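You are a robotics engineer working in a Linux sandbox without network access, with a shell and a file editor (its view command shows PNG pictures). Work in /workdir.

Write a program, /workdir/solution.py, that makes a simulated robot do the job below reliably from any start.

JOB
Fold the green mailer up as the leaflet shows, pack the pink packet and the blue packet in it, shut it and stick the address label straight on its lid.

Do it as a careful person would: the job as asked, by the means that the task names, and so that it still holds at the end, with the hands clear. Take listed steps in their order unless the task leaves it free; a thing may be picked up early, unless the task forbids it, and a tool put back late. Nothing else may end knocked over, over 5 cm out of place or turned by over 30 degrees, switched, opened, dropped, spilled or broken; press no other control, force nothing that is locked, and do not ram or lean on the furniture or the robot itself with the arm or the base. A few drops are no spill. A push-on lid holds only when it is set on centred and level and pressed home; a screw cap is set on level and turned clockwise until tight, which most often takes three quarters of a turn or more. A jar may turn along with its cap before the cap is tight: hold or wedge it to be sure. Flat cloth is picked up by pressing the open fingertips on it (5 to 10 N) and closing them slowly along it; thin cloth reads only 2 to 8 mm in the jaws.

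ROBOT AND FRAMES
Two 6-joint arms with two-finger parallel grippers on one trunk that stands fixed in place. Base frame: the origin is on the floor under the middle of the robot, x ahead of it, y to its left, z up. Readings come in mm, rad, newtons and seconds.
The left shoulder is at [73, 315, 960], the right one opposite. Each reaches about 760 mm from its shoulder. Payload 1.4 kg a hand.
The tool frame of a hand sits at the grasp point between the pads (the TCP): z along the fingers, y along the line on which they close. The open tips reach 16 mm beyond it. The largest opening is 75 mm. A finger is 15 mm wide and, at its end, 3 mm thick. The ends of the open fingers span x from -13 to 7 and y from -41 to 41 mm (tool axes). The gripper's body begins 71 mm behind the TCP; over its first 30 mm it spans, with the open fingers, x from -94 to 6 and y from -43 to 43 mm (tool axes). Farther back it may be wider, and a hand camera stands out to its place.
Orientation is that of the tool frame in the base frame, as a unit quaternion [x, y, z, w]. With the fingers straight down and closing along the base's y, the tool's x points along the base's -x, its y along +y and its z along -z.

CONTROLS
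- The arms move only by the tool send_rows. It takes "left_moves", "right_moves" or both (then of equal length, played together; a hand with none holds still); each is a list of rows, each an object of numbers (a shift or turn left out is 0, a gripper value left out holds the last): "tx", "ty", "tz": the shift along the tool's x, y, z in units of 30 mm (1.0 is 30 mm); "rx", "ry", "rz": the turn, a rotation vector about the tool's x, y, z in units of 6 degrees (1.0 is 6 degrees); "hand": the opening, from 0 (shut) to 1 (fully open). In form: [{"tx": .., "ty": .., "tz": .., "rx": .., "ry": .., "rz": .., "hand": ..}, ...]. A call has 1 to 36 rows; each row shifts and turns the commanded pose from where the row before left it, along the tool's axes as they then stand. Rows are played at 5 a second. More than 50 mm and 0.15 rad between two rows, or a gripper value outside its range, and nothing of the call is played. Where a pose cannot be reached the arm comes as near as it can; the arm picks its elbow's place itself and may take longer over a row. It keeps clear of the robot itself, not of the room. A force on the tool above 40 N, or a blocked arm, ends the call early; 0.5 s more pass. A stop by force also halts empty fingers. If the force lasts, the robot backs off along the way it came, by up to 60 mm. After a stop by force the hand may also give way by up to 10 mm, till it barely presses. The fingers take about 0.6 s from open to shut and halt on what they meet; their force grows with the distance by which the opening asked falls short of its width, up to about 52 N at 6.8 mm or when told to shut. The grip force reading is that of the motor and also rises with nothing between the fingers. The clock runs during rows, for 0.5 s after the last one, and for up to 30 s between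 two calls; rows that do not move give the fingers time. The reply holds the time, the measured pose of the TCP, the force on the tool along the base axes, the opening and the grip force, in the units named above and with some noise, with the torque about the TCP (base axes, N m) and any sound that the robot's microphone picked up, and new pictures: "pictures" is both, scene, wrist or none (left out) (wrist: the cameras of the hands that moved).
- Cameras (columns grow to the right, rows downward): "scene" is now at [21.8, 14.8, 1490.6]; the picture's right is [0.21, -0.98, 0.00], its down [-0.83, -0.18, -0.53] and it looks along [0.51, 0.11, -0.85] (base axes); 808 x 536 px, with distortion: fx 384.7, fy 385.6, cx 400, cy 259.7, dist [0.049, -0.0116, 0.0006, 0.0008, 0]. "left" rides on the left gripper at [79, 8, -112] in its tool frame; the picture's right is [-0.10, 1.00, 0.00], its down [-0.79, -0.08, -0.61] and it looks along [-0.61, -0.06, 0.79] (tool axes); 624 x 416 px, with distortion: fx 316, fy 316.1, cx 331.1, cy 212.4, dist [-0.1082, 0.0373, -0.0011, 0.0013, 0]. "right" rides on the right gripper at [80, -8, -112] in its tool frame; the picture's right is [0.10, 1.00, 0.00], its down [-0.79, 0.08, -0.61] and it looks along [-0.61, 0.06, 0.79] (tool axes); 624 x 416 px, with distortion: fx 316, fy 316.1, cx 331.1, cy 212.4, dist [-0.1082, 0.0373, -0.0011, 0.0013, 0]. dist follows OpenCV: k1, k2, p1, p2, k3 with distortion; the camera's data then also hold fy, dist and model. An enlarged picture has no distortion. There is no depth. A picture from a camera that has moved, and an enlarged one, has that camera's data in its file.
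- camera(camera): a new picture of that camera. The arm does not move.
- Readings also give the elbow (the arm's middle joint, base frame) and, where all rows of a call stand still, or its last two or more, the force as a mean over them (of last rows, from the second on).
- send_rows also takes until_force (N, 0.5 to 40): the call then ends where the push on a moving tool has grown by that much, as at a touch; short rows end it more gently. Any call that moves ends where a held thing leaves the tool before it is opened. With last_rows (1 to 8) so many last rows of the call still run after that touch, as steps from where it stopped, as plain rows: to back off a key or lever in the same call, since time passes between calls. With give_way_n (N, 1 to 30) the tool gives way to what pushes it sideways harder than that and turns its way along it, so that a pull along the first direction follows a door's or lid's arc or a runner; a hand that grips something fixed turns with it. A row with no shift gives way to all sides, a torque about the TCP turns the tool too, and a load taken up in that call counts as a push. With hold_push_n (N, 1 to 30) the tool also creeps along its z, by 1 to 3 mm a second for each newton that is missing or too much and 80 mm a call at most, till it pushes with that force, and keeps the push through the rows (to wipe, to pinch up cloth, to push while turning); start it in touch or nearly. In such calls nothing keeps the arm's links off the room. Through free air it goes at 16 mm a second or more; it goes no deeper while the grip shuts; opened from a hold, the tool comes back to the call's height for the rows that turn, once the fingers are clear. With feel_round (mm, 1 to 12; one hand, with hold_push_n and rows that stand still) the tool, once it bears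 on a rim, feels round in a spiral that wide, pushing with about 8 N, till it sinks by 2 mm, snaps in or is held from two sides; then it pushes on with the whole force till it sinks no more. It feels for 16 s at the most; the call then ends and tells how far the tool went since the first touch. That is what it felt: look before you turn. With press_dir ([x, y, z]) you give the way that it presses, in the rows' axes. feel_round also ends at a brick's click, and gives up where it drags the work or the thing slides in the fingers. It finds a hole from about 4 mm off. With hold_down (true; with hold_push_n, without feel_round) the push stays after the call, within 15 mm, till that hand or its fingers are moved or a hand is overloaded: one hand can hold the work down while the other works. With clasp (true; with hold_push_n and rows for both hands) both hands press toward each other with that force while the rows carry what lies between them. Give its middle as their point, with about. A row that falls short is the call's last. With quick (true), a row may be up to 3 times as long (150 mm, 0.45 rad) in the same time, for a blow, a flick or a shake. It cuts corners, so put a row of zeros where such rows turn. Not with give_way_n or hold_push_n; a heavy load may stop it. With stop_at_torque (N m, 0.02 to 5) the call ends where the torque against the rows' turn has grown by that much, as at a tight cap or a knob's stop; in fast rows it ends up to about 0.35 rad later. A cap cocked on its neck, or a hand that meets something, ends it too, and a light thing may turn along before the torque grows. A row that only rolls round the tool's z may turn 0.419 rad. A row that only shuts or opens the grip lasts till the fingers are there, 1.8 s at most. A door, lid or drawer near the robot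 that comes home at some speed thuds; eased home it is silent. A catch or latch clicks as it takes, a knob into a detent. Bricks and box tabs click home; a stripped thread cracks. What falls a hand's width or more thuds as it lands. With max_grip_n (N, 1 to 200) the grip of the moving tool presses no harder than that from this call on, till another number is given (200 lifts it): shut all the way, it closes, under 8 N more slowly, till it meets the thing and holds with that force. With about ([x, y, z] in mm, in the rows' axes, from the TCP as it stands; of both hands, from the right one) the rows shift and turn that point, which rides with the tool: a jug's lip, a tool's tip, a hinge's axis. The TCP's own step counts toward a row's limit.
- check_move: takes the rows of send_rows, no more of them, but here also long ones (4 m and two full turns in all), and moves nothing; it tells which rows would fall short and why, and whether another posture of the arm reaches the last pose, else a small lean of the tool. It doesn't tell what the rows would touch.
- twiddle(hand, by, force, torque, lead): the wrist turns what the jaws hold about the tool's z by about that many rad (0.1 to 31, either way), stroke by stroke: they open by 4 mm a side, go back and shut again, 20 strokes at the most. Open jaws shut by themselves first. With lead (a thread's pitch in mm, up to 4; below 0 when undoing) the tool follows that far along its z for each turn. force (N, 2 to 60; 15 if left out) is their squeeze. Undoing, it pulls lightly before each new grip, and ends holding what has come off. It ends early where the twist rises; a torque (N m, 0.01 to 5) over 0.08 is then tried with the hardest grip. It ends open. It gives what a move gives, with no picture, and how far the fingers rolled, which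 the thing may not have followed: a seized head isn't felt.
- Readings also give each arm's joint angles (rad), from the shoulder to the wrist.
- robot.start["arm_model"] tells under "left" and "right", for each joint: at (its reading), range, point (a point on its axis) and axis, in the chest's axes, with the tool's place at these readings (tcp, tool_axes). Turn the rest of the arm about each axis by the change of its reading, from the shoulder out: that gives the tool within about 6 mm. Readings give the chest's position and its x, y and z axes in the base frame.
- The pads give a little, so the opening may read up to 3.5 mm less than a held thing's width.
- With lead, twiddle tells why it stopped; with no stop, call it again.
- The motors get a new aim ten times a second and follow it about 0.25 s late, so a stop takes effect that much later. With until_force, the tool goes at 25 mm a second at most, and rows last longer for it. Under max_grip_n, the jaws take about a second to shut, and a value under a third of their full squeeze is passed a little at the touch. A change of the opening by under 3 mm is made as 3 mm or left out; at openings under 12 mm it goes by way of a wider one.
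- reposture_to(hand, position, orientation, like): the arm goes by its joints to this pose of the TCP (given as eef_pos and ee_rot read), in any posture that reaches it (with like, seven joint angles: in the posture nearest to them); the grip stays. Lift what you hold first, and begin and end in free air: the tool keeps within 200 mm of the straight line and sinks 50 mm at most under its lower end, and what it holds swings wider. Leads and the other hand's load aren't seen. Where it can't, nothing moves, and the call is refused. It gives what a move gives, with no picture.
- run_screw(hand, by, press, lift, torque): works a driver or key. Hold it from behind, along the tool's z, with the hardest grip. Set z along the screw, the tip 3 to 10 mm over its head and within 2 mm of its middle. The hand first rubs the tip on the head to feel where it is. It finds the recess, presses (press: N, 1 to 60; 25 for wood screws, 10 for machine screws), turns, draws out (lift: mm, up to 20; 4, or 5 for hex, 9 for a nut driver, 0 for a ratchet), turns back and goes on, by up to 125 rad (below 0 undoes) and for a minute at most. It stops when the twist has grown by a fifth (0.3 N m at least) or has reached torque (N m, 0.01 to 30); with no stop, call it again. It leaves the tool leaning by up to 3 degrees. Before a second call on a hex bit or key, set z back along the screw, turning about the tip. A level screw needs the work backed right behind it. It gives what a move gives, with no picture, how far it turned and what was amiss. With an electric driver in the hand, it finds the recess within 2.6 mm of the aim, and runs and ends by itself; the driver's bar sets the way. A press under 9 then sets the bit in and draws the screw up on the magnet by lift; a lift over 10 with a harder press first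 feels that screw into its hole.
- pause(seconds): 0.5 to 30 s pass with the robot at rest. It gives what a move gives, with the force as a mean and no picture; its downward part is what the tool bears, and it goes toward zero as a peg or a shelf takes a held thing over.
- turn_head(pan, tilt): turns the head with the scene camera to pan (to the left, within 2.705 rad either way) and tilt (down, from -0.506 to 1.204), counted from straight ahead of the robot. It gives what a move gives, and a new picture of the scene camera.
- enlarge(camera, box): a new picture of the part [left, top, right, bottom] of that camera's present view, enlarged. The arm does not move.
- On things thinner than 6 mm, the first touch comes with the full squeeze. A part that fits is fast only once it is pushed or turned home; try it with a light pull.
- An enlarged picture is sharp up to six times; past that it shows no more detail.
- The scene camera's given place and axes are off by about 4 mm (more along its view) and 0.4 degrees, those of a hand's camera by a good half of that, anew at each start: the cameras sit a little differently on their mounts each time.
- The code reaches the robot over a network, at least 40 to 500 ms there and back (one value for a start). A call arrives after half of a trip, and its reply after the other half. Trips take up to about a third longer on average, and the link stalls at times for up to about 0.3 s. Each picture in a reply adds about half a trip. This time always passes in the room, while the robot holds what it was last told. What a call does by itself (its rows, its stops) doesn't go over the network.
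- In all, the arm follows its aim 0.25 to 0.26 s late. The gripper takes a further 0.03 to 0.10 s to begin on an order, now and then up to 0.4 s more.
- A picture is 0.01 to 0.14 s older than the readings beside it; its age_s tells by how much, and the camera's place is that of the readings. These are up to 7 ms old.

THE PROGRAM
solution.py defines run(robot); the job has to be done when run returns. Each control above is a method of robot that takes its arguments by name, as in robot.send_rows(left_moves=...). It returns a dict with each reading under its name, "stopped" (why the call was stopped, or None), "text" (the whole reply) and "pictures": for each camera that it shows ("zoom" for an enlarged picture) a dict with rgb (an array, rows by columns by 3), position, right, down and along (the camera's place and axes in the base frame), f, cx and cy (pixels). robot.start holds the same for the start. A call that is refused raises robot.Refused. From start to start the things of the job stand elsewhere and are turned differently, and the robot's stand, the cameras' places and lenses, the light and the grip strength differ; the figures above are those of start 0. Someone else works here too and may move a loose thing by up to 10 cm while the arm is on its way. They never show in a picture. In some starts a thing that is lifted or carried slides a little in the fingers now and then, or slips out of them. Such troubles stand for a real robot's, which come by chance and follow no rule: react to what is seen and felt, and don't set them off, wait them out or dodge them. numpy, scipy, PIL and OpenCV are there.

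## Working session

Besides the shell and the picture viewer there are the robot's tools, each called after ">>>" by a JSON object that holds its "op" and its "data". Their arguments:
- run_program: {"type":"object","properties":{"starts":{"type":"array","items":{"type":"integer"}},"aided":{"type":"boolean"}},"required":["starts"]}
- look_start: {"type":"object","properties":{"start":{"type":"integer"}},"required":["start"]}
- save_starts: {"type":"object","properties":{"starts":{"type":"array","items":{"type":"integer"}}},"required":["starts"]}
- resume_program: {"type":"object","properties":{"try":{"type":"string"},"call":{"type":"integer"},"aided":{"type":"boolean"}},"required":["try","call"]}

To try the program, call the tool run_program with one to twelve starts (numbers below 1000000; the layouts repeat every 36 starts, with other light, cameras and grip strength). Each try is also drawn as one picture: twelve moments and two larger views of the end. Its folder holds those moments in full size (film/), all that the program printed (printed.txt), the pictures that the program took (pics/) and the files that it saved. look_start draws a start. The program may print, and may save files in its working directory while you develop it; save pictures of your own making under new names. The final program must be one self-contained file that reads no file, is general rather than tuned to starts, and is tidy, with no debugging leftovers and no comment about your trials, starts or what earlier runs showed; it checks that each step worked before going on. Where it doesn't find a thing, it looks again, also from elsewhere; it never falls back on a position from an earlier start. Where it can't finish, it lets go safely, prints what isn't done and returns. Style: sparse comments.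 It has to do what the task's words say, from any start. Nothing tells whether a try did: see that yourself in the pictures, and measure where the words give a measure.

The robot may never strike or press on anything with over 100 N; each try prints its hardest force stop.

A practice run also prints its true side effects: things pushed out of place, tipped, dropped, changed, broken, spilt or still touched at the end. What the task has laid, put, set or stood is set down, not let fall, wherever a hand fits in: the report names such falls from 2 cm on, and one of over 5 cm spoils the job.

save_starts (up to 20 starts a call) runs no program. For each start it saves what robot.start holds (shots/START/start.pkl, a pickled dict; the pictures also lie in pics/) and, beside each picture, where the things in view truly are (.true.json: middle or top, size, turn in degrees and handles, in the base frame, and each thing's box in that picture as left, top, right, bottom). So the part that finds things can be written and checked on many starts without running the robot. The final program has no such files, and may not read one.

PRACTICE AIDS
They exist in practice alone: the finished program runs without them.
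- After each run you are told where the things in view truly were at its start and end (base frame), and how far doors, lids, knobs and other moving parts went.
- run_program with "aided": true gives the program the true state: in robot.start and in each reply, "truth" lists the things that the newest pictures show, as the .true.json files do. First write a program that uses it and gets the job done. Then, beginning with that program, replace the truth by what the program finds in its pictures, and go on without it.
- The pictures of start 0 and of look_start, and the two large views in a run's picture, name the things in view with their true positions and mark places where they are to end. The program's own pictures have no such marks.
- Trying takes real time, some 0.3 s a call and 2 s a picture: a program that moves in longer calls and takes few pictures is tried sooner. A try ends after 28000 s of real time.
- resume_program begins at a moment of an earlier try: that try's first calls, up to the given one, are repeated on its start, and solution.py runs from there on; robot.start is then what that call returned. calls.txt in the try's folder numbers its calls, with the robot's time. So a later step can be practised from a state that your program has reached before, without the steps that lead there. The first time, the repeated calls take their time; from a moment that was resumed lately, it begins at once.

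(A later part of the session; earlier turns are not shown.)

```bash
cd /workdir && cat src/plan.py src/mover.py src/main.py src/dev3.py
```

```text
# A hand's part in a step: it exerts force at its point `at` and may touch the panels `on` or the card within `near` of it.
# It is kept on course along the first `free` of its axes and follows the card along the others.
Touch = namedtuple("Touch", "pose opening force at on axes free near", defaults=(0.0, NONE, TIP, (), np.eye(3), 0, 0))
Stage = namedtuple("Stage", "hands place angles")


def turn(axis, degrees):
    return rot_exp(math.radians(degrees) * unit(axis))


def tipped(point, axis, degrees):
    return nudge(np.r_[NONE, math.radians(degrees) * unit(axis)], np.array(point, float))


def leaning(right, back, spin, side=1):
    """Fingers down in the mailer's axes, the wrist leaning right and back, the camera spun from the front to the right."""
    down = np.array([[0.0, -1, 0], [-1, 0, 0], [0, 0, -1]])
    return rot_y(math.radians(side * right)) @ rot_x(-math.radians(back)) @ rot_z(math.radians(side * spin)) @ down


def posed(R, point, at=TIP):
    return frame(R, np.asarray(point, float) - R @ at)


def backed(touch, shift, **changes):
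    return touch._replace(**{"pose": shifted(touch.pose, shift), "force": NONE, "free": 0, **changes})


def carried(touch, move):
    return touch._replace(pose=move @ touch.pose, force=move[:3, :3] @ touch.force, axes=touch.axes @ move[:3, :3].T)


def limbs(arm, q):
    """The hand's pose and points along the arm."""
    T, joints = arm.links(q + arm.offset)
    _, elbow, wrist, knuckle = apply(arm.base, joints)
    return arm.base @ T, np.array([knuckle, wrist, 0.75 * wrist + 0.25 * elbow, (wrist + elbow) / 2, elbow])


def apart(one, two):
    spare = [np.linalg.norm(one[2][:, None] - two[2], axis=2).min() - 145]
    for (shape, T, _), (other, U, limb) in ((one, two), (two, one)):
        spare += [shape.distances(apply(inverse(T) @ U, other.points)).min() - 15, shape.distances(apply(inverse(T), limb)).min() - 70]
    return min(spare)


def margins(stage, room):
    """Spare distances (mm) from joint limits, the table, the room, the card and the other hand."""
    angles = tuple(stage.angles.items())
    card = apply(stage.place, card_points(angles))
    out = {"card room": room.distances(card[::2])[len(TRUNK.solids):].min() + 8, "card table": card[:, 2].min() - TABLE + 20}
    real, sent = [], []
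    for arm, touch in stage.hands.items():
        q, shape, back = arm.solve(touch.pose), hand_shape(4 * round(touch.opening / 4)), inverse(touch.pose)
        reached, limb = limbs(arm, q)
        points = apply(touch.pose, shape.points)
        pressed = q + arm.lean(q, touch.force, touch.at) if touch.force.any() else q
        slack = 100 * min(arm.slack(q), arm.slack(pressed))
        stretch = min(arm.stretch(q), arm.stretch(pressed) + 3) - (gap(reached, touch.pose)[0] if arm.stretch(q) < 0.7 else 0)
        command, joints = arm.links(pressed)
        near = shape.distances(apply(back, card))
        if touch.on or touch.near:
            others = apply(back @ stage.place, card_points(angles, touch.on))
            near[:2] = shape.distances(others[((others - touch.at) ** 2).sum(1) > touch.near ** 2])[:2]
        out[arm.name + " joints"] = min(2 * slack, slack * math.sin(q[4]), 100 * math.sin(q[4]) - 17, stretch - 6)
        out[arm.name + " trunk"] = min(TRUNK.distances(apply(command, shape.points)).min() - 17, TRUNK.distances(joints[2:]).min() - 62)
        out[arm.name + " table"] = points[shape.points[:, 2] < -45, 2].min() - TABLE - 8
        out[arm.name + " room"] = min(room.distances(points).min(), room.distances(limb).min() - 55)
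        out[arm.name + " fingers"] = 2 * near[:2].min()
        out[arm.name + " card"] = min(near[2:].min(), np.linalg.norm(card[::6, None] - limb, axis=2).min() - 45)
        real.append((shape, touch.pose, limb))
        sent.append(real[-1] if pressed is q else (shape, *limbs(arm, pressed)))
    if len(real) == 2:
        out["hands"] = apart(*real)
        out["commands"] = apart(*sent) + 5 if any(t.force.any() for t in stage.hands.values()) else out["hands"] + 5
    return out


def choose(make, room, ranges, others=(), wanted=15.0, tries=4):
    """The settings, each given as (liked, low, high), that leave the most room in the stages that make(*settings) gives."""
    liked, low, high = np.array(ranges, float).T
    span = high - low

    def spare(x):
        return np.array([m for stage in make(*(low + (x - 1) * span)) for m in margins(stage, room).values()])

    def misfit(x):
        lack = np.maximum(wanted - spare(x), 0)
        return np.r_[lack * np.sqrt(1 + np.minimum(lack, 2 * wanted) / 4), 12 * (x - 1 - (liked - low) / span)]

    random = np.random.default_rng(0)
    starts = [1 + (np.array(guess) - low) / span for guess in (liked, *others)]
    best = None
    for i in range(len(starts) + tries - 1):
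        x = starts[i] if i < len(starts) else min(1 + random.random((15, len(span))), key=lambda x: (misfit(x) ** 2).sum())
        fit = least_squares(misfit, np.clip(x, 1.001, 1.999), bounds=(1, 2), diff_step=0.004, max_nfev=20, ftol=0.02, xtol=0.003)
        if best is None or fit.cost < best.cost:
            best, least = fit, spare(fit.x).min()
        if least > wanted / 2:
            break
    return low + (best.x - 1) * span, least
class Mover(Body):
    """Moves the hands among the things on the table."""

    def __init__(self, robot):
        super().__init__(robot)
        self.place, self.angles, self.table, self.room = np.eye(4), dict.fromkeys(PANELS, 0.0), None, None
        self.loose, self.others = {}, []

    def furnish(self, *without):
        loose = [apply(T, SOLIDS[name]) for name, T in self.loose.items() if name not in without]
        self.room = Shape(*TRUNK.solids, *(apply(self.table, wall) for wall in WALLS), *loose, *self.others, pitch=2000)

    def on_table(self, points):
        """How far the points lie behind the table's front edge."""
        return apply(inverse(self.table), points)[..., 0] + DEPTH

    def hand(self, side):
        return self.right if side > 0 else self.left

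    def stage(self, hands, angles=None, place=None):
        return Stage(hands, self.place if place is None else place, {**self.angles, **(angles or {})})

    def best(self, make, ranges, others=(), ways=((),)):
        """The room that the best of the ways leaves, and that way (a tuple of first arguments for make) with its settings."""
        found = []
        for way in ways:
            settings, least = choose(partial(make, *way), self.room, ranges, others)
            found.append((least, [*way, *settings]))
            if least > 6:
                break
        return max(found, key=lambda f: f[0])

    def approved(self, what, make, least, settings):
        self.planned(what, make, settings)
        if least < -4:
            raise NoRoom(f"there is no room to {what}")
        return settings

    def plan(self, what, make, *choices, **more):
        return self.approved(what, make, *self.best(make, *choices, **more))

    def resting(self, arm):
        wall = 300 - apply(inverse(self.table), [290, 300, TABLE])[1]
        return Touch(posed(attitude(-15 * arm.side, 20), [290, min(420 * arm.side, wall - 125), 1040]))

    def rest(self, *arms):
        for arm in arms or self.arms:
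            if gap(arm.goal, self.resting(arm).pose)[0] > 15:
                self.travel(arm, self.resting(arm))

    def route(self, arm, touch, wanted):
        """Joint positions by which the arm gets to the pose, as clear of everything as may be."""
        other = self.hand(arm.side)
        opening = max(touch.opening, arm.grip * WIDEST)

        def spare(q):
            hands = {arm: Touch(arm.true_pose(q), opening), other: Touch(other.goal, other.grip * WIDEST)}
            found = margins(self.stage(hands), self.room)
            return np.array([found["hands"]] + [found[f"{arm.name} {name}"] for name in ("trunk", "table", "room", "fingers", "card")])

        def lack(q):
            T = arm.true_pose(q)
            needed = np.min([least - 2 + 0.2 * gap(T, end)[0] for least, end in zip(given, ends)], axis=0)
            return np.maximum(np.minimum(needed, wanted) - spare(q), 0) @ [1, 0.5, 1, 2, 0.5, 1]

        ends = [arm.goal, touch.pose]
        poses = [shifted(T, d) for T in ends for k in (50, 120, 200) for d in (k * UP, -k * T[:3, 2], k * unit([-0.3, arm.side, 1]))]
        poses += [shifted(blend(*ends, 0.5), [x, y * arm.side, z]) for x, y, z in ((0, 0, 120), (0, 120, 80), (-80, 60, 160))]
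        nodes = [arm.aim, arm.solve(touch.pose)] + [q for q in map(arm.solve, poses + [self.resting(arm).pose]) if arm.at_ease(q, 0.03)]
        given = [spare(q) for q in nodes[:2]]
        cost = np.linalg.norm((np.array(nodes)[:, None] - nodes) * [2, 2, 2, 1, 1, 1], axis=2) + 0.05
        tried = set()
        while True:
            before, way = dijkstra(cost, indices=0, return_predecessors=True)[1], [1]
            while way[0]:
                way.insert(0, before[way[0]])
            new = [leg for leg in zip(way, way[1:]) if leg not in tried]
            if not new:
                self.noted("route", arm, sum(cost[leg] for leg in zip(way, way[1:])), way)
                return [nodes[i] for i in way]
            for i, j in new:
                along = np.linspace(nodes[i], nodes[j], int(cost[i, j] / 0.09) + 3)
                cost[i, j] = cost[j, i] = cost[i, j] + (max(map(lack, along)) / 5) ** 2
                tried |= {(i, j), (j, i)}

    def travel(self, arm, touch, clearance=24.0):
        way = self.route(arm, touch, clearance)
        path = [q for start, end in zip(way, way[1:]) for q in self.sweep(arm, start, end)]
        grips = np.where(np.arange(len(path)) < len(path) // 2, arm.grip, touch.opening / WIDEST)
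        if not self.play({arm: arm.check(path)}, {arm: grips}, {arm: np.zeros((len(path), 6))}):
            raise Failed(f"the {arm.name} arm was stopped on its way")

    def glide(self, *steps, step=15.0, rows=1, **options):
        """Take the hands through these touches in straight lines, with their forces and openings."""
        arms = list(steps[0])
        paths, grips, leads = ({arm: [] for arm in arms} for _ in range(3))
        last = {arm: (arm.goal, arm.grip, arm.lead) for arm in arms}
        for hands in steps:
            sizes = [gap(last[arm][0], hands[arm].pose) for arm in arms]
            jaws = max(abs(t.opening - last[arm][1] * WIDEST) * t.force.any() for arm, t in hands.items())
            n = max(rows, *(math.ceil(max(d / step, a / 0.1, jaws / 6)) for d, a in sizes))
            for arm in arms:
                touch, (T, grip, lead) = hands[arm], last[arm]
                last[arm] = touch.pose, touch.opening / WIDEST, arm.lean(arm.solve(touch.pose), touch.force, touch.at)
                for s in np.arange(1, n + 1) / n:
                    paths[arm] += arm.check([arm.solve(blend(T, touch.pose, s))])
                    grips[arm].append(min(1.0, max(0.0, grip + s * (last[arm][1] - grip))))
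                    leads[arm].append(lead + s * (last[arm][2] - lead))
        if not self.play(paths, grips, leads, **options):
            raise Failed("a hand was stopped")

    def guide(self, steps, limit=5.0, give=5.0, tolerance=4.0, optional=0):
        """Take the hands through these touches, pressing harder or less as they lag or run ahead; the last may be optional."""
        slip = {arm: np.zeros(3) for arm in steps[0]}
        extra = {arm: np.zeros(3) for arm in steps[0]}
        sent = []
        for hands, left in zip(steps, range(len(steps))[::-1]):
            for attempt in range(3 if left else 6):
                sent.append({arm: t._replace(pose=shifted(t.pose, slip[arm] @ t.axes), force=t.force + extra[arm] @ t.axes)
                             for arm, t in hands.items()})
                try:
                    self.glide(sent[-1], rows=1 if attempt else 2)
                except Failed:
                    if left >= optional:
                        raise
                    return self.glide(sent[-3], rows=3)
                lags = []
                for arm, t in hands.items():
                    miss, free = t.axes @ (apply(t.pose, t.at) - apply(arm.pose, t.at)), t.axes[:t.free]
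                    lag = miss[:t.free] + slip[arm][:t.free]
                    slip[arm][t.free:] = np.clip(-miss[t.free:], -give, give)
                    more = 0.8 * np.linalg.solve(free @ arm.give(t.at) @ free.T + np.eye(t.free), lag) + 0.04 * lag
                    extra[arm][:t.free] = np.clip(extra[arm][:t.free] + more, -limit, limit)
                    lags.append(np.linalg.norm(lag))
                    self.trace(arm, t, miss, extra[arm])
                if max(lags) < (tolerance if left else 2.0):
                    break
            if max(lags) > 15 and left >= optional:
                raise Failed("the card does not follow the hand")

    def approach(self, arm, touch, away, check=None):
        """Bring the hand to the touch from that far away, without its force."""
        self.travel(arm, backed(touch, away))
        if check:
            check()
        self.glide(*[{arm: backed(touch, (left + 4 * touch.force.any()) * unit(away))} for left in (9, 4, 0)])
        self.settle(arm, tries=2)

    def press(self, hands):
        (arm, touch), = hands.items()
        self.approach(arm, touch, 45 * UP)
        self.glide({arm: touch}, rows=4)

    def leave(self, arm, away, opening=None):
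        touch = Touch(arm.goal, arm.grip * WIDEST)
        steps = [touch, touch] if arm.lead.any() else []
        if opening is not None:
            touch = touch._replace(opening=opening)
            steps += [touch] * 3
        for shift in strung(NONE, away, 20)[1:]:
            spare = margins(self.stage({arm: backed(touch, shift)}), self.room)
            if min(spare[arm.name + " trunk"], spare[arm.name + " room"]) < -8 or arm.slack(arm.solve(shifted(touch.pose, shift))) < -0.02:
                break
            steps.append(backed(touch, shift))
        self.glide(*[{arm: t} for t in steps or [touch]], step=20)

    def withdraw(self, *arms):
        """Let go, draw the fingers out and go to rest, as far as each of these can be done."""
        busy = [arm for arm in arms if gap(arm.goal, self.resting(arm).pose)[0] > 15]
        for arm in sorted(busy, key=lambda arm: -arm.pose[2, 3]):
            with suppress(Failed, self.robot.Refused):
                self.resync(arm)
                gripped = arm.opening > arm.grip * WIDEST + 1
                away = np.maximum(-90 * arm.pose[:3, 2], [-90, -90, -10])
                self.leave(arm, away, min(WIDEST, arm.opening + gripped * (22 if away[2] > 45 else 55)))
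        for arm in busy:
            with suppress(Failed, self.robot.Refused):
                self.travel(arm, self.resting(arm)._replace(opening=arm.grip * WIDEST))
SIDES = {1: "right", -1: "left"}


class Worker(Labeller):
    def __init__(self, robot):
        super().__init__(robot)
        self.tries = Counter()

    def remaining(self):
        """The steps still to be done, each with its name and the creases that it works on, or None if the next follows at once."""
        angles = self.angles
        if not self.sightings:
            yield "find the things", self.calibrate, []
        if len(self.contacts) < 2:
            yield "lay the blank out", self.lay_out, []
        if angles["front"] < 12.5 - 1.5 * self.tries["lift the front wall"]:
            yield "lift the front wall", self.lift_front, ["front"]
        for wall, action in (("front", self.raise_front), ("back", self.raise_back)):
            if angles[wall] < 70:
                yield f"raise the {wall} wall", action, [wall, (wall + " ear", 1), (wall + " ear", -1)]
        for side in (-1, 1):
            for wall in ("back", "front"):
                if angles[wall + " ear", side] < 65 and angles["outer", side] < 15:
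                    yield f"fold the {SIDES[side]} {wall} ear", partial(self.fold_ear, wall, side), [(wall + " ear", side)]
        for side in (1, -1):
            if angles["outer", side] < 12:
                yield f"bend the {SIDES[side]} side up", partial(self.rock, side), [("outer", side)]
            if not self.locked(side):
                yield f"lock the {SIDES[side]} side", partial(self.roll_side, side), [(part, side) for part in ("outer", "top", "inner")]
        for colour in PACKETS:
            if colour not in self.packed:
                yield f"pack the {colour} packet", partial(self.pack, colour), []
        if angles["lid"] < 66:
            for side in (1, -1):
                if angles["wing", side] < 40:
                    yield f"crease the {SIDES[side]} wing", partial(self.crease, ("wing", side), side), [("wing", side)]
            if angles["tuck"] < 40:
                yield "crease the tuck flap", partial(self.crease, "tuck", -1), ["tuck"]
            for side in (1, -1):
                if angles["wing", side] < 80 or (side < 0 and angles["lid"] < 3):
                    yield f"fold the {SIDES[side]} wing in", partial(self.flatten_wing, side), ["lid", ("wing", side)]
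            yield "tuck the lid in", self.shut_lid, ["lid", "tuck"]
        if angles["lid"] < 90:
            yield "press the lid shut", self.press_lid, ["lid"]
        if not self.label_hold:
            yield "take the label", self.take_label, None
        if not self.label_laid:
            yield "stick the label on", self.lay_label, []
        if not self.label_rubbed:
            yield "rub the label down", self.rub_label, []

    def work(self):
        while step := next(self.remaining(), None):
            name, action, creases = step
            self.tries[name] += 1
            if self.tries[name] > 5:
                raise Failed(f"five tries to {name} have failed")
            self.noted("step", name)
            try:
                action()
                if creases is None:
                    continue
                self.rest()
            except (Failed, self.robot.Refused) as failure:
                print(f"Could not {name}: {failure}.")
                self.noted("failed", failure)
                self.withdraw(*self.arms)
            self.look(*creases or [])


def run(robot):
    worker = Worker(robot)
    try:
        worker.work()
    except (Failed, robot.Refused) as failure:
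        worker.withdraw(*worker.arms)
        print(f"Stopped, as {failure}. Not done: {', '.join(name for name, _, _ in worker.remaining())}.")
import os, pickle, sys, io, zlib, time, glob, traceback
np.set_printoptions(precision=1, suppress=True, linewidth=190)
LOG=None; DRY=False; T0=time.time(); NSNAP=[0]; TRUTH={}
def log(*a):
    global LOG
    LOG = LOG or open('log.txt', 'w'); _print(*a, file=LOG, flush=True)
_print=print
NAMES={'front wall':'front','back wall':'back','lid':'lid','tuck flap':'tuck'}
for _w,_s in(('right',1),('left',-1)):
    for _a,_b in(('front ear',)*2,('back ear',)*2,('lid wing','wing'),('outer wall','outer'),('wall top','top'),('inner wall','inner')): NAMES[f'{_w} {_a}']=(_b,_s)
def short(k): return k if isinstance(k,str) else 'LR'[k[1]>0]+''.join(w[0] for w in k[0].split())
def true_angles(): return {v:TRUTH['green mailer '+k]['now'] for k,v in NAMES.items() if 'green mailer '+k in TRUTH}
def where(n):
    t=TRUTH.get(n); return f"{[round(c) for c in t['centre']]} {t['yaw']:.0f}"+(f" tilt {t['tilt']}" if t.get('tilt') else '') if t else '-'
def mine(T): return f"{[round(c) for c in T[:3,3]]} {heading(T):.0f}"
def told(est=None):
    o=[]
    for k,v in sorted(true_angles().items(),key=lambda kv:short(kv[0])):
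        off=est is not None and abs(est[k]-v)>3.5
        if off or abs(v)>1.5 and abs(v-90)>3: o.append('%s=%.0f'%(short(k),v)+('(%.0f)'%est[k] if off else ''))
    return ' '.join(o)
def save(tag,rgb,pts=()):
    im=np.nan_to_num(rgb)[:,:,::-1].astype(np.uint8).copy()
    for p in pts: cv2.circle(im,tuple(int(round(k)) for k in p),1,(0,0,255))
    cv2.imwrite(f's{NSNAP[0]:03d}_{tag}.jpg',im); NSNAP[0]+=1; return 's%03d'%(NSNAP[0]-1)
def snap(b,tag,cam='scene'):
    if cam=='scene':
        x,y=b.wide.project(apply(b.place,[0,20,50])); r=b.robot.enlarge(camera=cam,box=[int(x-150),int(y-110),int(x+150),int(y+90)]); cam='zoom'
    else: r=b.robot.camera(camera=cam)
    log('*',save(tag,r['pictures'][cam]['rgb']),tag,where('green mailer'),told(),'open',[a.opening for a in b.arms]); return r
def trace(b,arm,t,miss,extra): log('    ',arm.name[0],'miss',miss,'F',t.axes@t.force,'extra',extra[:t.free],'read',-t.axes@arm.force)
def worst(make,settings,room):
    w={}
    for i,st in enumerate(make(*settings)):
        for k,v in margins(st,room).items():
            if v<float(os.environ.get("SHOW",6)) and v<w.get(k,(99,))[0]: w[k]=(round(v),i)
    return w
def planned(b,what,make,s):
    w=worst(make,s,b.room); log('  plan',what,np.array(s).round().astype(int).tolist(),w); b.drawn(what,make(*s))
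    for a in b.arms:
        m,i=w.get(a.name+' joints',(9,0))
        if m<0: log('    joints',a.name,np.round(a.solve(make(*s)[i].hands[a].pose),2).tolist())
class Until(BaseException): pass
def noted(b,what,*a):
    if what=='route':
        if a[1]>12: log('  route',a[0].name,'%.0f'%a[1],[int(i) for i in a[2]])
    elif what in('find','hover'):
        n,v,T,sc=a; k=n.split()[0]; log(' ',what,save(what,v.rgb,v.project(apply(T,Shape(SOLIDS[k],pitch=8).points))),n,mine(T),'%.2f'%sc,'true',where('address label' if k=='label' else k+' packet'))
    elif what in('look','glance'):
        v,F=a; log(' ',what,save(what,v.rgb,v.project(contour(v.eye,F.place,F.angles)[0])),F.agreed,F.missed,mine(F.place),'true',where('green mailer'),told(F.angles))
    elif what=='sighting':
        v,F=a; d=gap(F.place,b.place); log('     sight',save(what,v.rgb,v.project(contour(v.eye,F.place,F.angles)[0])),F.agreed,F.missed,'%.1f %.1f'%(d[0],np.degrees(d[1])))
    elif what=='adjusted': r=a[0][len(b.errors):].reshape(-1,6); log('  adjusted max %.1f'%np.abs(b.errors).max(),'rms',np.sqrt((r**2).mean(1)))
    elif what=='course': log('  course',[(round(c),[bearings(p).round().astype(int).tolist() for p in ps]) for c,ps in sorted(a[0],key=lambda f:f[0])][:1])
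    elif what=='failed': log('FAILED',a[0]); b.snap('failed')
    elif what=='step':
        b.nstep=getattr(b,'nstep',-1)+1; checkpoint(b,a[0])
        if UNTIL and UNTIL in a[0]: raise Until
    else: log(' ',what,*[np.round(x) if not isinstance(x,str) else x for x in a])
Mover.snap=snap; Mover.trace=trace; Mover.planned=planned; Mover.noted=noted; Mover.drawn=lambda *a:None
_take=Body.take
def take(self,reply):
    odd=[l for l in reply['text'].split('\n') if not l.startswith(('t:','left_','right_','chest','head pan','taken','stops so far')) and not('joints allow' in l and '[0.0, 0.0]' not in l and '[0.0, -0.0]' not in l) and 'times;' not in l]
    if odd and reply.get('t'): log('!!',reply.get('t'),' | '.join(odd)[:300])
    return _take(self,reply)
Body.take=take
class Counted:
    def __init__(self,robot,n=0): self._r,self._n=robot,n; self.start,self.Refused=robot.start,robot.Refused
    def __getattr__(self,name):
        f=getattr(self._r,name)
        def call(**k):
            if os.path.exists('/workdir/tmp/STOP') or time.time()-T0>LIMIT: raise Until
            self._n+=1; r=f(**k)
            if r.get('pictures') and r.get('truth'): TRUTH.clear(); TRUTH.update({t['name']:t for t in r['truth']})
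            return r
        return call
class _P(pickle.Pickler):
    def persistent_id(self,o):
        if isinstance(o,Counted): return 'robot'
        if isinstance(o,type) and globals().get(o.__name__) is o and o.__module__ in(Body.__module__,Touch.__module__): return o.__name__
def checkpoint(b,name):
    f=io.BytesIO(); keep=b.reply,b.wide.rgb; b.reply={k:v for k,v in b.reply.items() if k!='pictures'}; b.seen=None; b.wide.rgb=np.zeros(b.wide.rgb.shape,bool)
    _P(f).dump(b); b.reply,b.wide.rgb=keep
    pickle.dump((b.robot._n,zlib.compress(f.getvalue())),open(f'ck_{b.nstep}.pkl','wb'))
    log('==',b.nstep,name,'| call',b.robot._n,'t',b.reply.get('t'),'real %.0f cpu %.0f'%(time.time()-T0,time.process_time()))
def restore(robot,path):
    n,blob=pickle.load(open(path,'rb')); robot=Counted(robot,n)
    class U(pickle.Unpickler):
        def persistent_load(self,k): return robot if k=='robot' else globals()[k]
    b=U(io.BytesIO(zlib.decompress(blob))).load(); b.nstep-=1; b.tries=Counter(); b.furnish(); return b
def fix(b): pass
def run(robot):
    globals()['print']=lambda *a:None
    try:
        if RESUME:
            S=os.getcwd().split('start')[1]; r,k=RESUME.get(S) or RESUME['']; b=restore(robot,glob.glob(f'/workdir/runs/{r:03d}_start{S}/ck_{k}.pkl')[0]); fix(b)
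        else: b=Worker(Counted(robot))
        b.work(); log('DONE t',b.reply.get('t'),'real %.0f cpu %.0f'%(time.time()-T0,time.process_time())); b.snap('done'); log(*[n+' '+where(n) for n in('address label','pink packet','blue packet')])
    except Until: log('UNTIL')
    except Failed as e: log('GAVE UP',e)
    except Exception: log('CRASH',traceback.format_exc()[-1500:])
    if not DRY: robot.turn_head(pan=2.5,tilt=0)
```

```bash
cd /workdir && cat src/lid.py src/label.py src/pack.py
```

```text
class Closer(Folder):
    """Packs and shuts the box."""

    def __init__(self, robot):
        super().__init__(robot)
        self.packed = {}

    def pack(self, colour):
        def course(lean, v, u):
            slot = self.place @ frame(turn([0, -side, 0], lean) @ turn(UP, 90), [side * u, v, CARD + 8 + 25 * sin(lean)])
            over = shifted(slot, 76 * slot[:3, 2])
            beside = self.place @ frame(turn(UP, 90), [math.copysign(205, apply(inverse(self.place), start[:3, 3])[0]), 0, 35])
            return [beside, shifted(blend(beside, over, 0.35), 40 * UP)] * (not self.in_box(start)) + [over, blend(over, slot, 0.7), slot]

        self.rest()
        self.look()
        start = self.find(colour)
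        side, u = (-1, 59 - max(self.packed.values())) if self.packed else (1, 29)
        self.carry(colour, course, [(8, 0, 16), (4, 0, 9), (u, u - 1, u + 1)], self.prepare)
        self.look()
        if not self.in_box(self.loose[colour]):
            raise Failed(f"the {colour} packet is not in the mailer")
        self.packed[colour] = np.clip(apply(inverse(self.place), self.loose[colour][:3, 3])[0], 22, 34)
        del self.loose[colour]
        self.furnish()

    def present(self, what, side, make, ranges):
        """Plan a step along with the place of the box, and bring the box there with the hand that is to hold it."""
        def holder(*grip):
            return {self.hand(side): self.front_grip(self.place, {}, *grip, side)._replace(force=-6 * UP)}

        def stages(*settings):
            first, self.place = self.stage(holder(*settings[3:5])), self.spot(*settings[:3])
            later, self.place = make(holder(*settings[3:5]), *settings[5:]), first.place
            return [first, *later]

        settings = self.plan(what, stages, [*SPOT[:2], (15 * side, -45, 45), (10, -20, 40), (30, 0, 45), *ranges])
        self.slide(self.spot(*settings[:3]), side, *settings[3:5])
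        self.glide(holder(*settings[3:5]), rows=3)
        self.glance()
        return settings[5:]

    def crease(self, flap, side):
        """Take a flap of the lid by its faces and twist it about its crease."""
        arm = self.hand(side)

        def twisted(angle, u, v, slant, ahead):
            angles = {**self.angles, flap: angle}
            pose = panel_pose(flap, angles) @ gripping(side * u, v, 90 + side * (90 + slant), -side)
            return Touch(self.place @ tipped(pose[:3, 3], crease_line(flap, angles)[1], max(0, ahead - angle)) @ pose, on=(flap,))

        def stages(holder, *grip):
            states = [(start, 60, 45), (start, 60, 0), (102, 0, 0), (56, 24, 0), (56, 24, 45)]
            touches = [twisted(angle, *grip) for angle, _, _ in states]
            return [self.stage({arm: backed(t, -away * t.pose[:3, 2], opening=opening), **holder}, {flap: angle})
                    for t, (angle, opening, away) in zip(touches, states)]

        start = self.angles[flap]
        spot = [(30, 0, 48), (268, 260, 276), (60, 5, 90)] if flap == "tuck" else [(103, 97, 108), (190, 170, 200), (30, -10, 70)]
        grip = self.present("crease a flap of the lid", -side, stages, spot + [(0, 0, 35)])
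        flat = twisted(start, *grip)
        self.grasp(arm, flat, -45 * flat.pose[:3, 2], 60)
        self.glide(*[{arm: twisted(angle, *grip)} for angle in np.linspace(start, 102, 11)])
        self.snap("twisted")
        self.robot.pause(seconds=3)
        self.glide(*[{arm: twisted(angle, *grip)} for angle in (87, 71, 56)])
        self.angles[flap] = 55
        self.leave(arm, -45 * arm.goal[:3, 2], 24)
        self.rest(arm)
        self.leave(self.hand(-side), 65 * UP, 24)

    def clamping(self, side, lid, u, v, slant, opening=0.0, place=None):
        """The hand on the lid and a wing that is folded onto it, one finger lying against the lid."""
        angles, place = {**self.angles, "lid": lid, ("wing", side): 172}, self.place if place is None else place
        grip = shifted(gripping(side * u, v, 90 + side * (90 + slant), -side), max(2, opening / 2 - 4) * UP)
        return self.stage({self.hand(side): Touch(place @ panel_pose("lid", angles) @ grip, opening, on=("lid", ("wing", side)))}, angles, place)

    def unclamping(self, side, lid, grip, place=None):
        stage = self.clamping(side, lid, *grip, 60, place)
        return [stage._replace(hands={arm: backed(t, k * side * stage.place[:3, 0]) for arm, t in stage.hands.items()}) for k in (0, 55)]

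    def flatten_wing(self, side):
        """Fold a creased wing right onto the lid, so that it will stay past the square. The left hand also bends the lid forward."""
        arm, other, lid = self.hand(side), self.hand(-side), self.angles["lid"]

        def pushing(away, force, *grip):
            outward = side * self.place[:3, 0]
            return {arm: backed(self.clamping(side, lid, *grip).hands[arm], away * outward, opening=64, force=-force * outward)}

        def stages(holder, *grip):
            pushes = [self.clamping(side, lid, *grip)._replace(hands={**pushing(away, 0, *grip), **holder}) for away in (68, 0)]
            return [*pushes, self.clamping(side, lid if side > 0 else 45, *grip)]

        grip = self.present("flatten a wing", -side, stages, [(44, 38, 48), (190, 176, 200), (0, -30, 30)])
        self.travel(arm, pushing(68, 0, *grip)[arm])
        self.glide(*[pushing(*state, *grip) for state in ((54, 0), (27, 3.5), (0, 2.5))], step=7)
        self.snap("pushed")
        self.hold(arm, 1, 0)
        self.glide(self.clamping(side, lid, *grip).hands, rows=2)
        if not 4 < arm.opening < 12:
            raise Failed("a wing did not fold")
        self.angles["wing", side] = 100
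        self.leave(other, 65 * UP, 24)
        self.rest(other)
        if side < 0:
            self.swing_lid(grip)
        self.glide(*[stage.hands for stage in self.unclamping(side, self.angles["lid"], grip)], rows=8)

    def swing_lid(self, grip):
        left, angles = self.left, np.linspace(self.angles["lid"], 45, 12)
        self.glide(*[{left: self.clamping(-1, angle, *grip).hands[left]._replace(force=-2.5 * UP)} for angle in angles])
        self.snap("swung")
        self.robot.pause(seconds=4)
        spot = self.plan("let the lid go", lambda *s: self.unclamping(-1, 16, grip, self.spot(*s)), [*SPOT[:2], (28, 0, 45)])
        self.glide(*[self.clamping(-1, angle, *grip).hands for angle in (36, 26, 16)])
        self.place, self.angles["lid"] = self.spot(*spot), 16
        self.glide(self.clamping(-1, 16, *grip).hands, rows=8)

    def shut_lid(self):
        """With the left hand as a stop behind the box, one right finger bends the tuck in and the other lowers the lid."""
        left, right = self.arms
        lid, rest = self.angles["lid"], self.angles["tuck"]

        def tucking(angle, tuck, depth, closing, u, lean, back, *stop):
            angles, R = {"lid": angle, "tuck": tuck}, turn([-1, 0, 0], back) @ leaning(lean, 0, 90)
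            lower = self.nudging(angles, "tuck", u, depth, R, 0, 1)
            upper = self.nudging(angles, "lid", u, 28, R, 0, -1, moments={"lid": closing})
            span = (lower.pose[:3, 3] - upper.pose[:3, 3]) @ upper.axes[0] / max(0.1, lower.pose[:3, 1] @ upper.axes[0])
            touch = self.nudging(angles, "tuck", u, depth, R, min(span + 8 * (not closing), 72), 1, 2)
            touch = touch._replace(force=touch.force + upper.force, on=("lid", "tuck"))
            held, behind = self.nudging(angles, "back", u, 20, leaning(*stop, -1)), self.place[:3, 1]
            return self.stage({right: touch, left: held._replace(force=-max(0, touch.force @ behind - 0.5) * behind)}, angles)

        def shutting(angle, push, u, lean, back, *stop):
            angles = {"lid": angle, "tuck": np.interp(angle, [67, 90], [103, 90])}
            touch = self.nudging(angles, "lid", u, 26, turn([-1, 0, 0], back) @ leaning(lean, 0, 90), 56, -1, 2)
            return self.stage({right: touch._replace(force=-push * UP)}, angles)

        def away(arm):
            return 15 * (self.place[:3, 1] + UP) if arm is left else 30 * UP

        def stages(*settings):
            first, *later = (tucking(*course[i], *settings) for i in (0, 4, 8, -1))
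            return [first._replace(hands={arm: backed(t, away(arm)) for arm, t in first.hands.items()}), *later, shutting(90, 12, *settings)]

        course = [(*state, 11, 0) for state in [*np.linspace((lid, rest), (40, rest + 14), 4), (43, 82), (45, 91), (46, 100)]]
        course += [(48, 108, 16, 0), (53, 111, 20, 150), (58, 111, 23, 250), (63, 111, 25, 280), (68, 109, 26, 300)]
        settings = self.prepare("shut the lid", stages, [(18, 14, 30), (20, 0, 45), (-26, -40, -15), (55, 20, 75), (25, 0, 50), (80, -90, 130)])
        steps = [tucking(*state, *settings).hands for state in course]
        self.approach(left, backed(steps[0][left], NONE), away(left))
        self.approach(right, backed(steps[0][right], 8 * UP), away(right))
        self.guide([{right: hands[right]} for hands in steps[:3]], limit=3)
        for part in (steps[3:5], steps[5:7], steps[7:9], steps[9:10], steps[10:11], steps[11:]):
            self.guide(part, limit=4)
            self.snap("tuck", "right")
        self.glide({left: backed(steps[-1][left], 3 * self.place[:3, 1]), **shutting(68, 2, *settings).hands}, rows=4)
        self.snap("free", "right")
        self.guide([shutting(angle, 4, *settings).hands for angle in (74, 80, 85, 89)], limit=6)
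        self.snap("down", "right")
        self.angles["lid"], self.angles["tuck"] = 85, 93
        self.push_home(right, shutting(90, 0, *settings).hands[right])
        self.leave(left, away(left))

    def push_home(self, arm, touch):
        for push in (12, 17, 22):
            self.glide({arm: touch._replace(force=-push * UP)}, rows=4)
            self.take(self.robot.pause(seconds=8))
            self.snap("pressed", arm.name)
            self.noted("home", arm.miss(touch.at), arm.force)
            if arm.miss(touch.at)[2] > -4:
                self.angles.update(dict.fromkeys(["lid", "tuck", ("wing", 1), ("wing", -1)], 90))
                break
        self.leave(arm, 70 * UP)

    def press_lid(self):
        def pressing(side, *lean):
            return {self.hand(side): Touch(self.place @ posed(leaning(*lean, side), [0, -30, 68]), force=-8 * UP, on=("lid", "tuck"))}

        settings = self.plan("press the lid", lambda *s: [self.stage(pressing(*s))], PIN[1:], ways=[(1,), (-1,)])
        (arm, touch), = pressing(*settings).items()
        self.travel(arm, backed(touch, 70 * UP))
        self.glide({arm: touch}, step=5)
        self.push_home(arm, touch)
LABEL_SPOT = np.array([18.0, 1.5, 64.0])
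LAYING = [(24, 23, 50), *PIN[1:]]


def label_grip(label, dip, camera, slant, droop=0.0):
    """Fingers on the label's near corner, bending it up by `dip`; the rest of it slopes by `droop`."""
    near = tipped([0, 46, 0], [-1, 0, 0], droop) @ tipped([0, -15, 0], [-1, 0, 0], dip - droop)
    return Touch(label @ near @ shifted(gripping(-33 * camera, -32, 90 - camera * slant, camera), -CARD / 2 * UP))


class Labeller(Closer):
    label_hold = None
    label_laid = label_rubbed = False

    def rubbing(self, u, v, *lean):
        return Touch(self.place @ posed(leaning(*lean, -1), LABEL_SPOT + [u, v, 2]), force=-7 * UP, near=25)

    def laying(self, camera, slant, dip, *pin):
        laid = label_grip(self.place @ frame(None, LABEL_SPOT), dip, camera, slant)._replace(on=("lid", "tuck", "front"))
        return [self.stage({self.right: backed(laid, d, opening=12), self.left: self.rubbing(0, 5, *pin)})
                for d in (NONE, -35 * self.place[:3, 1] + 15 * UP)] + [self.stage({self.right: backed(laid, 90 * UP)})]

    def take_label(self):
        """Pinch the label's free corner, roll it off its backing and lift it."""
        right, label = self.right, self.find("label")

        def stages(camera, slant, dip, *lay):
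            around = label_grip(label, dip, camera, slant)._replace(opening=18 + dip)
            return [self.stage({right: backed(around, d)}) for d in (NONE, -25 * label[:3, 1], 60 * UP)] + self.laying(camera, slant, *lay)

        def still_there():
            seen = self.label_at(label)
            if seen is None or gap(seen, label)[0] > 8:
                raise Failed("the label was moved")

        self.furnish("label")
        camera, slant, dip, *_ = self.prepare("stick the label on", stages, [(30, -30, 55), (8, 6, 50), *LAYING], ways=[(-1,), (1,)])
        self.furnish()
        taken = label_grip(label, dip, camera, slant)
        self.approach(right, backed(taken, NONE, opening=14 + dip), -25 * label[:3, 1], still_there)
        self.snap("around", "right")
        for roll in (16, 22, 30):
            rolled = carried(taken, label @ tipped([-camera * 17, 0, 0], [0, camera, 0], roll) @ inverse(label))
            self.glide({right: taken}, {right: rolled}, {right: backed(rolled, 16 * UP + 3 * camera * label[:3, 0])}, rows=5, max_grip_n=200)
            self.settle(right, tries=2)
            self.snap("peeled", "right")
            self.noted("peel", right.miss(), right.force)
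            if right.miss()[2] < 8:
                break
        else:
            self.glide({right: taken})
            self.leave(right, -40 * label[:3, 1], 14 + dip)
            raise Failed("the label does not come off the feeder")
        self.glide({right: backed(rolled, 55 * UP + 10 * camera * label[:3, 0])}, step=6)
        self.glide({right: label_grip(shifted(label, 90 * UP), dip, camera, slant, dip)})
        self.label_hold = camera, slant

    def lay_label(self):
        """Set the label's far edge on the lid, lower the rest, and hold it down while the fingers come away."""
        left, right = self.arms
        dip, *pin = self.plan("lay the label", partial(self.laying, *self.label_hold), LAYING)

        def over(height, droop=dip):
            return {right: label_grip(self.place @ frame(None, LABEL_SPOT + height * UP), dip, *self.label_hold, droop)}

        self.travel(right, over(60)[right], 60)
        if self.label_at(self.loose["label"]) is not None:
            self.label_hold = None
            raise Failed("the label stayed on the feeder")
        self.glance()
        self.glide(over(20))
        self.settle(right)
        self.snap("over")
        self.glide(*[over(0, droop) for droop in np.linspace(dip, 1, 7)], step=3)
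        self.settle(right)
        self.snap("laid")
        self.press({left: self.rubbing(0, 5, *pin)})
        self.label_laid = True
        del self.loose["label"]
        self.leave(right, -35 * self.place[:3, 1] + 15 * UP, 12)
        self.snap("freed")
        self.rest(right)
        self.leave(left, 30 * UP)

    def label_at(self, guess):
        view, clues = self.view_round(guess[None, :3, 3], 100), label_clues(self.wood)[:1]
        pose, score = match(view, clues, guess, np.arange(-20, 20, 0.5), 24, 1.5)
        self.noted("find", "label at", view, pose, score)
        return pose if score > 0.5 else None

    def rub_label(self):
        spot = self.place @ frame(None, LABEL_SPOT)
        label = self.label_at(spot)
        if label is None:
            raise Failed("the label is not on the lid")
        off = inverse(spot) @ label
        dabs = apply(off, [(u, v, 0) for u in (-33, 0, 33) for v in (-31, 0, 31)])[:, :2]
        lean = self.prepare("rub the label down", lambda *s: [self.stage({self.left: self.rubbing(*dab, *s)}) for dab in dabs[::2]], PIN[1:])
        touches = [self.rubbing(*dab, *lean) for dab in dabs]
        self.travel(self.left, backed(touches[0], 30 * UP))
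        self.glide(*[{self.left: t} for dab in touches for t in (backed(dab, 10 * UP), backed(dab, NONE), dab, dab, backed(dab, 10 * UP))], rows=2)
        self.label_rubbed = True
        self.noted("label", off[:3, 3], heading(off))
        if abs(heading(off)) > 5:
            print(f"The label is {abs(heading(off)):.0f} degrees askew.")
FINGERTIP = [(0, -90, 90), (0, -20, 25), (0, -20, 20)]


def fingertip(arm, point, yaw=0.0, pitch=0.0, roll=0.0):
    """Shut fingers on a point, with the wrist right above it as far as the arm reaches."""
    out = point - arm.shoulder
    R = attitude(math.degrees(math.atan2(out[1], out[0])), pitch + np.interp(math.hypot(*out[:2]), [430, 650], [10, 50]), roll)
    return Touch(posed(R @ turn(UP, yaw), point), near=25)


def packet_grip(pose, pitch, opening=0.0):
    return Touch(pose @ posed(attitude(0, pitch), [6 * sin(pitch), 0, 5 * abs(sin(pitch)) - 4]), opening, on=("base", ("inner", -1), ("outer", -1)))


class Carrier(Surveyor):
    """Carries the packets."""

    def rake(self, colour):
        """Draw a packet that can't be gripped where it lies toward the open, with a fingertip on its far half."""
        start = self.loose[colour]
        arm = self.hand(-start[1, 3])
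        way = unit([400, arm.side * max(260, 240 + arm.side * self.place[1, 3]), start[2, 3]] - start[:3, 3])
        top = apply(start, [22 * np.sign(-way @ start[:3, 0]), 0, 9])
        self.furnish(colour)
        lean = self.plan(f"reach the {colour} packet", lambda *s: [self.stage({arm: fingertip(arm, top + k * way, *s)}) for k in (0, 70)], FINGERTIP)
        self.furnish()
        first, last = (fingertip(arm, top + k * way, *lean)._replace(force=k / 35 * way - 4 * UP) for k in (0, 70))
        self.press({arm: first})
        self.glide({arm: last}, step=6)
        self.leave(arm, 40 * UP)
        self.rest(arm)

    def carry(self, colour, course, ranges, plan):
        """Take the packet low over the table and through the poses that course(*settings) gives, and set it down at the last."""
        start = self.find(colour)

        def touches(side, taken, laid, pitch, *settings):
            first = start @ frame(turn(UP, taken))
            poses = [first, shifted(first, (80 if self.in_box(start) else 26) * UP)] + [T @ frame(turn(UP, laid)) for T in course(*settings)]
            grips = [packet_grip(T, pitch, 52) for T in poses]
            ends = [grips[0]._replace(opening=68), grips[-1]._replace(opening=57)]
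            return [backed(ends[0], -45 * ends[0].pose[:3, 2]), ends[0], *grips[1:], ends[1], backed(ends[1], -75 * ends[1].pose[:3, 2])]

        def stages(side, *settings):
            return [self.stage({self.hand(side): touch}) for touch in touches(side, *settings)]

        def twist(way):
            side, taken, laid = way
            middle = [liked for liked, _, _ in ranges]
            return sum(abs(self.hand(side).solve(t.pose)[5]) for t in touches(*way, 0, *middle)[1::3]) + 3 * (side * start[1, 3] > 0)

        self.furnish(colour)
        ways = sorted(((side, taken, laid) for side in (-1, 1) for taken in (0, 180) for laid in (0, 180)), key=twist)[:3]
        try:
            settings = plan(f"carry the {colour} packet", stages, [(15, -35, 50)] + ranges, ways=ways)
        except NoRoom:
            self.rake(colour)
            raise
        arm, (above, around, *held, opened, clear) = self.hand(settings[0]), touches(*settings)
        self.furnish()
        self.rest(self.hand(arm.side))
        self.travel(arm, above)
        self.settle(arm, tries=2)
        view = self.hand_view(arm)
        seen, score = match(view, packet_clues(colour), start, range(-30, 31, 3), 40, 2)
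        self.noted("hover", colour, view, seen, score)
        if score < 0.25 or gap(seen, start)[0] > 14:
            raise Failed(f"the {colour} packet was moved")
        self.glide({arm: around}, step=8)
        self.hold(arm, 1, 0, max_grip_n=6)
        for touch in held:
            if not 12 < arm.opening < 56:
                raise Failed(f"the {colour} packet is not in the fingers")
            self.glide({arm: touch._replace(opening=0)}, step=7 if touch is held[-1] else 15)
            if any(touch is late for late in held[-3:-1]):
                self.settle(arm, tries=3)
        kept = arm.opening > 12
        self.snap("set", arm.name)
        self.noted("set", arm.miss())
        self.hold(arm, 2, opened.opening / WIDEST)
        self.glide({arm: clear}, step=10, max_grip_n=200)
        self.loose[colour] = course(*settings[4:])[-1]
        self.furnish()
        self.rest()
        self.find(colour)
        if not kept:
            raise Failed(f"the {colour} packet slipped from the fingers")

    def in_box(self, pose):
        return self.angles["inner", 1] > 80 and (np.abs(apply(inverse(self.place) @ pose, PACKET)[:, :2]) < [88, 66]).all()
```

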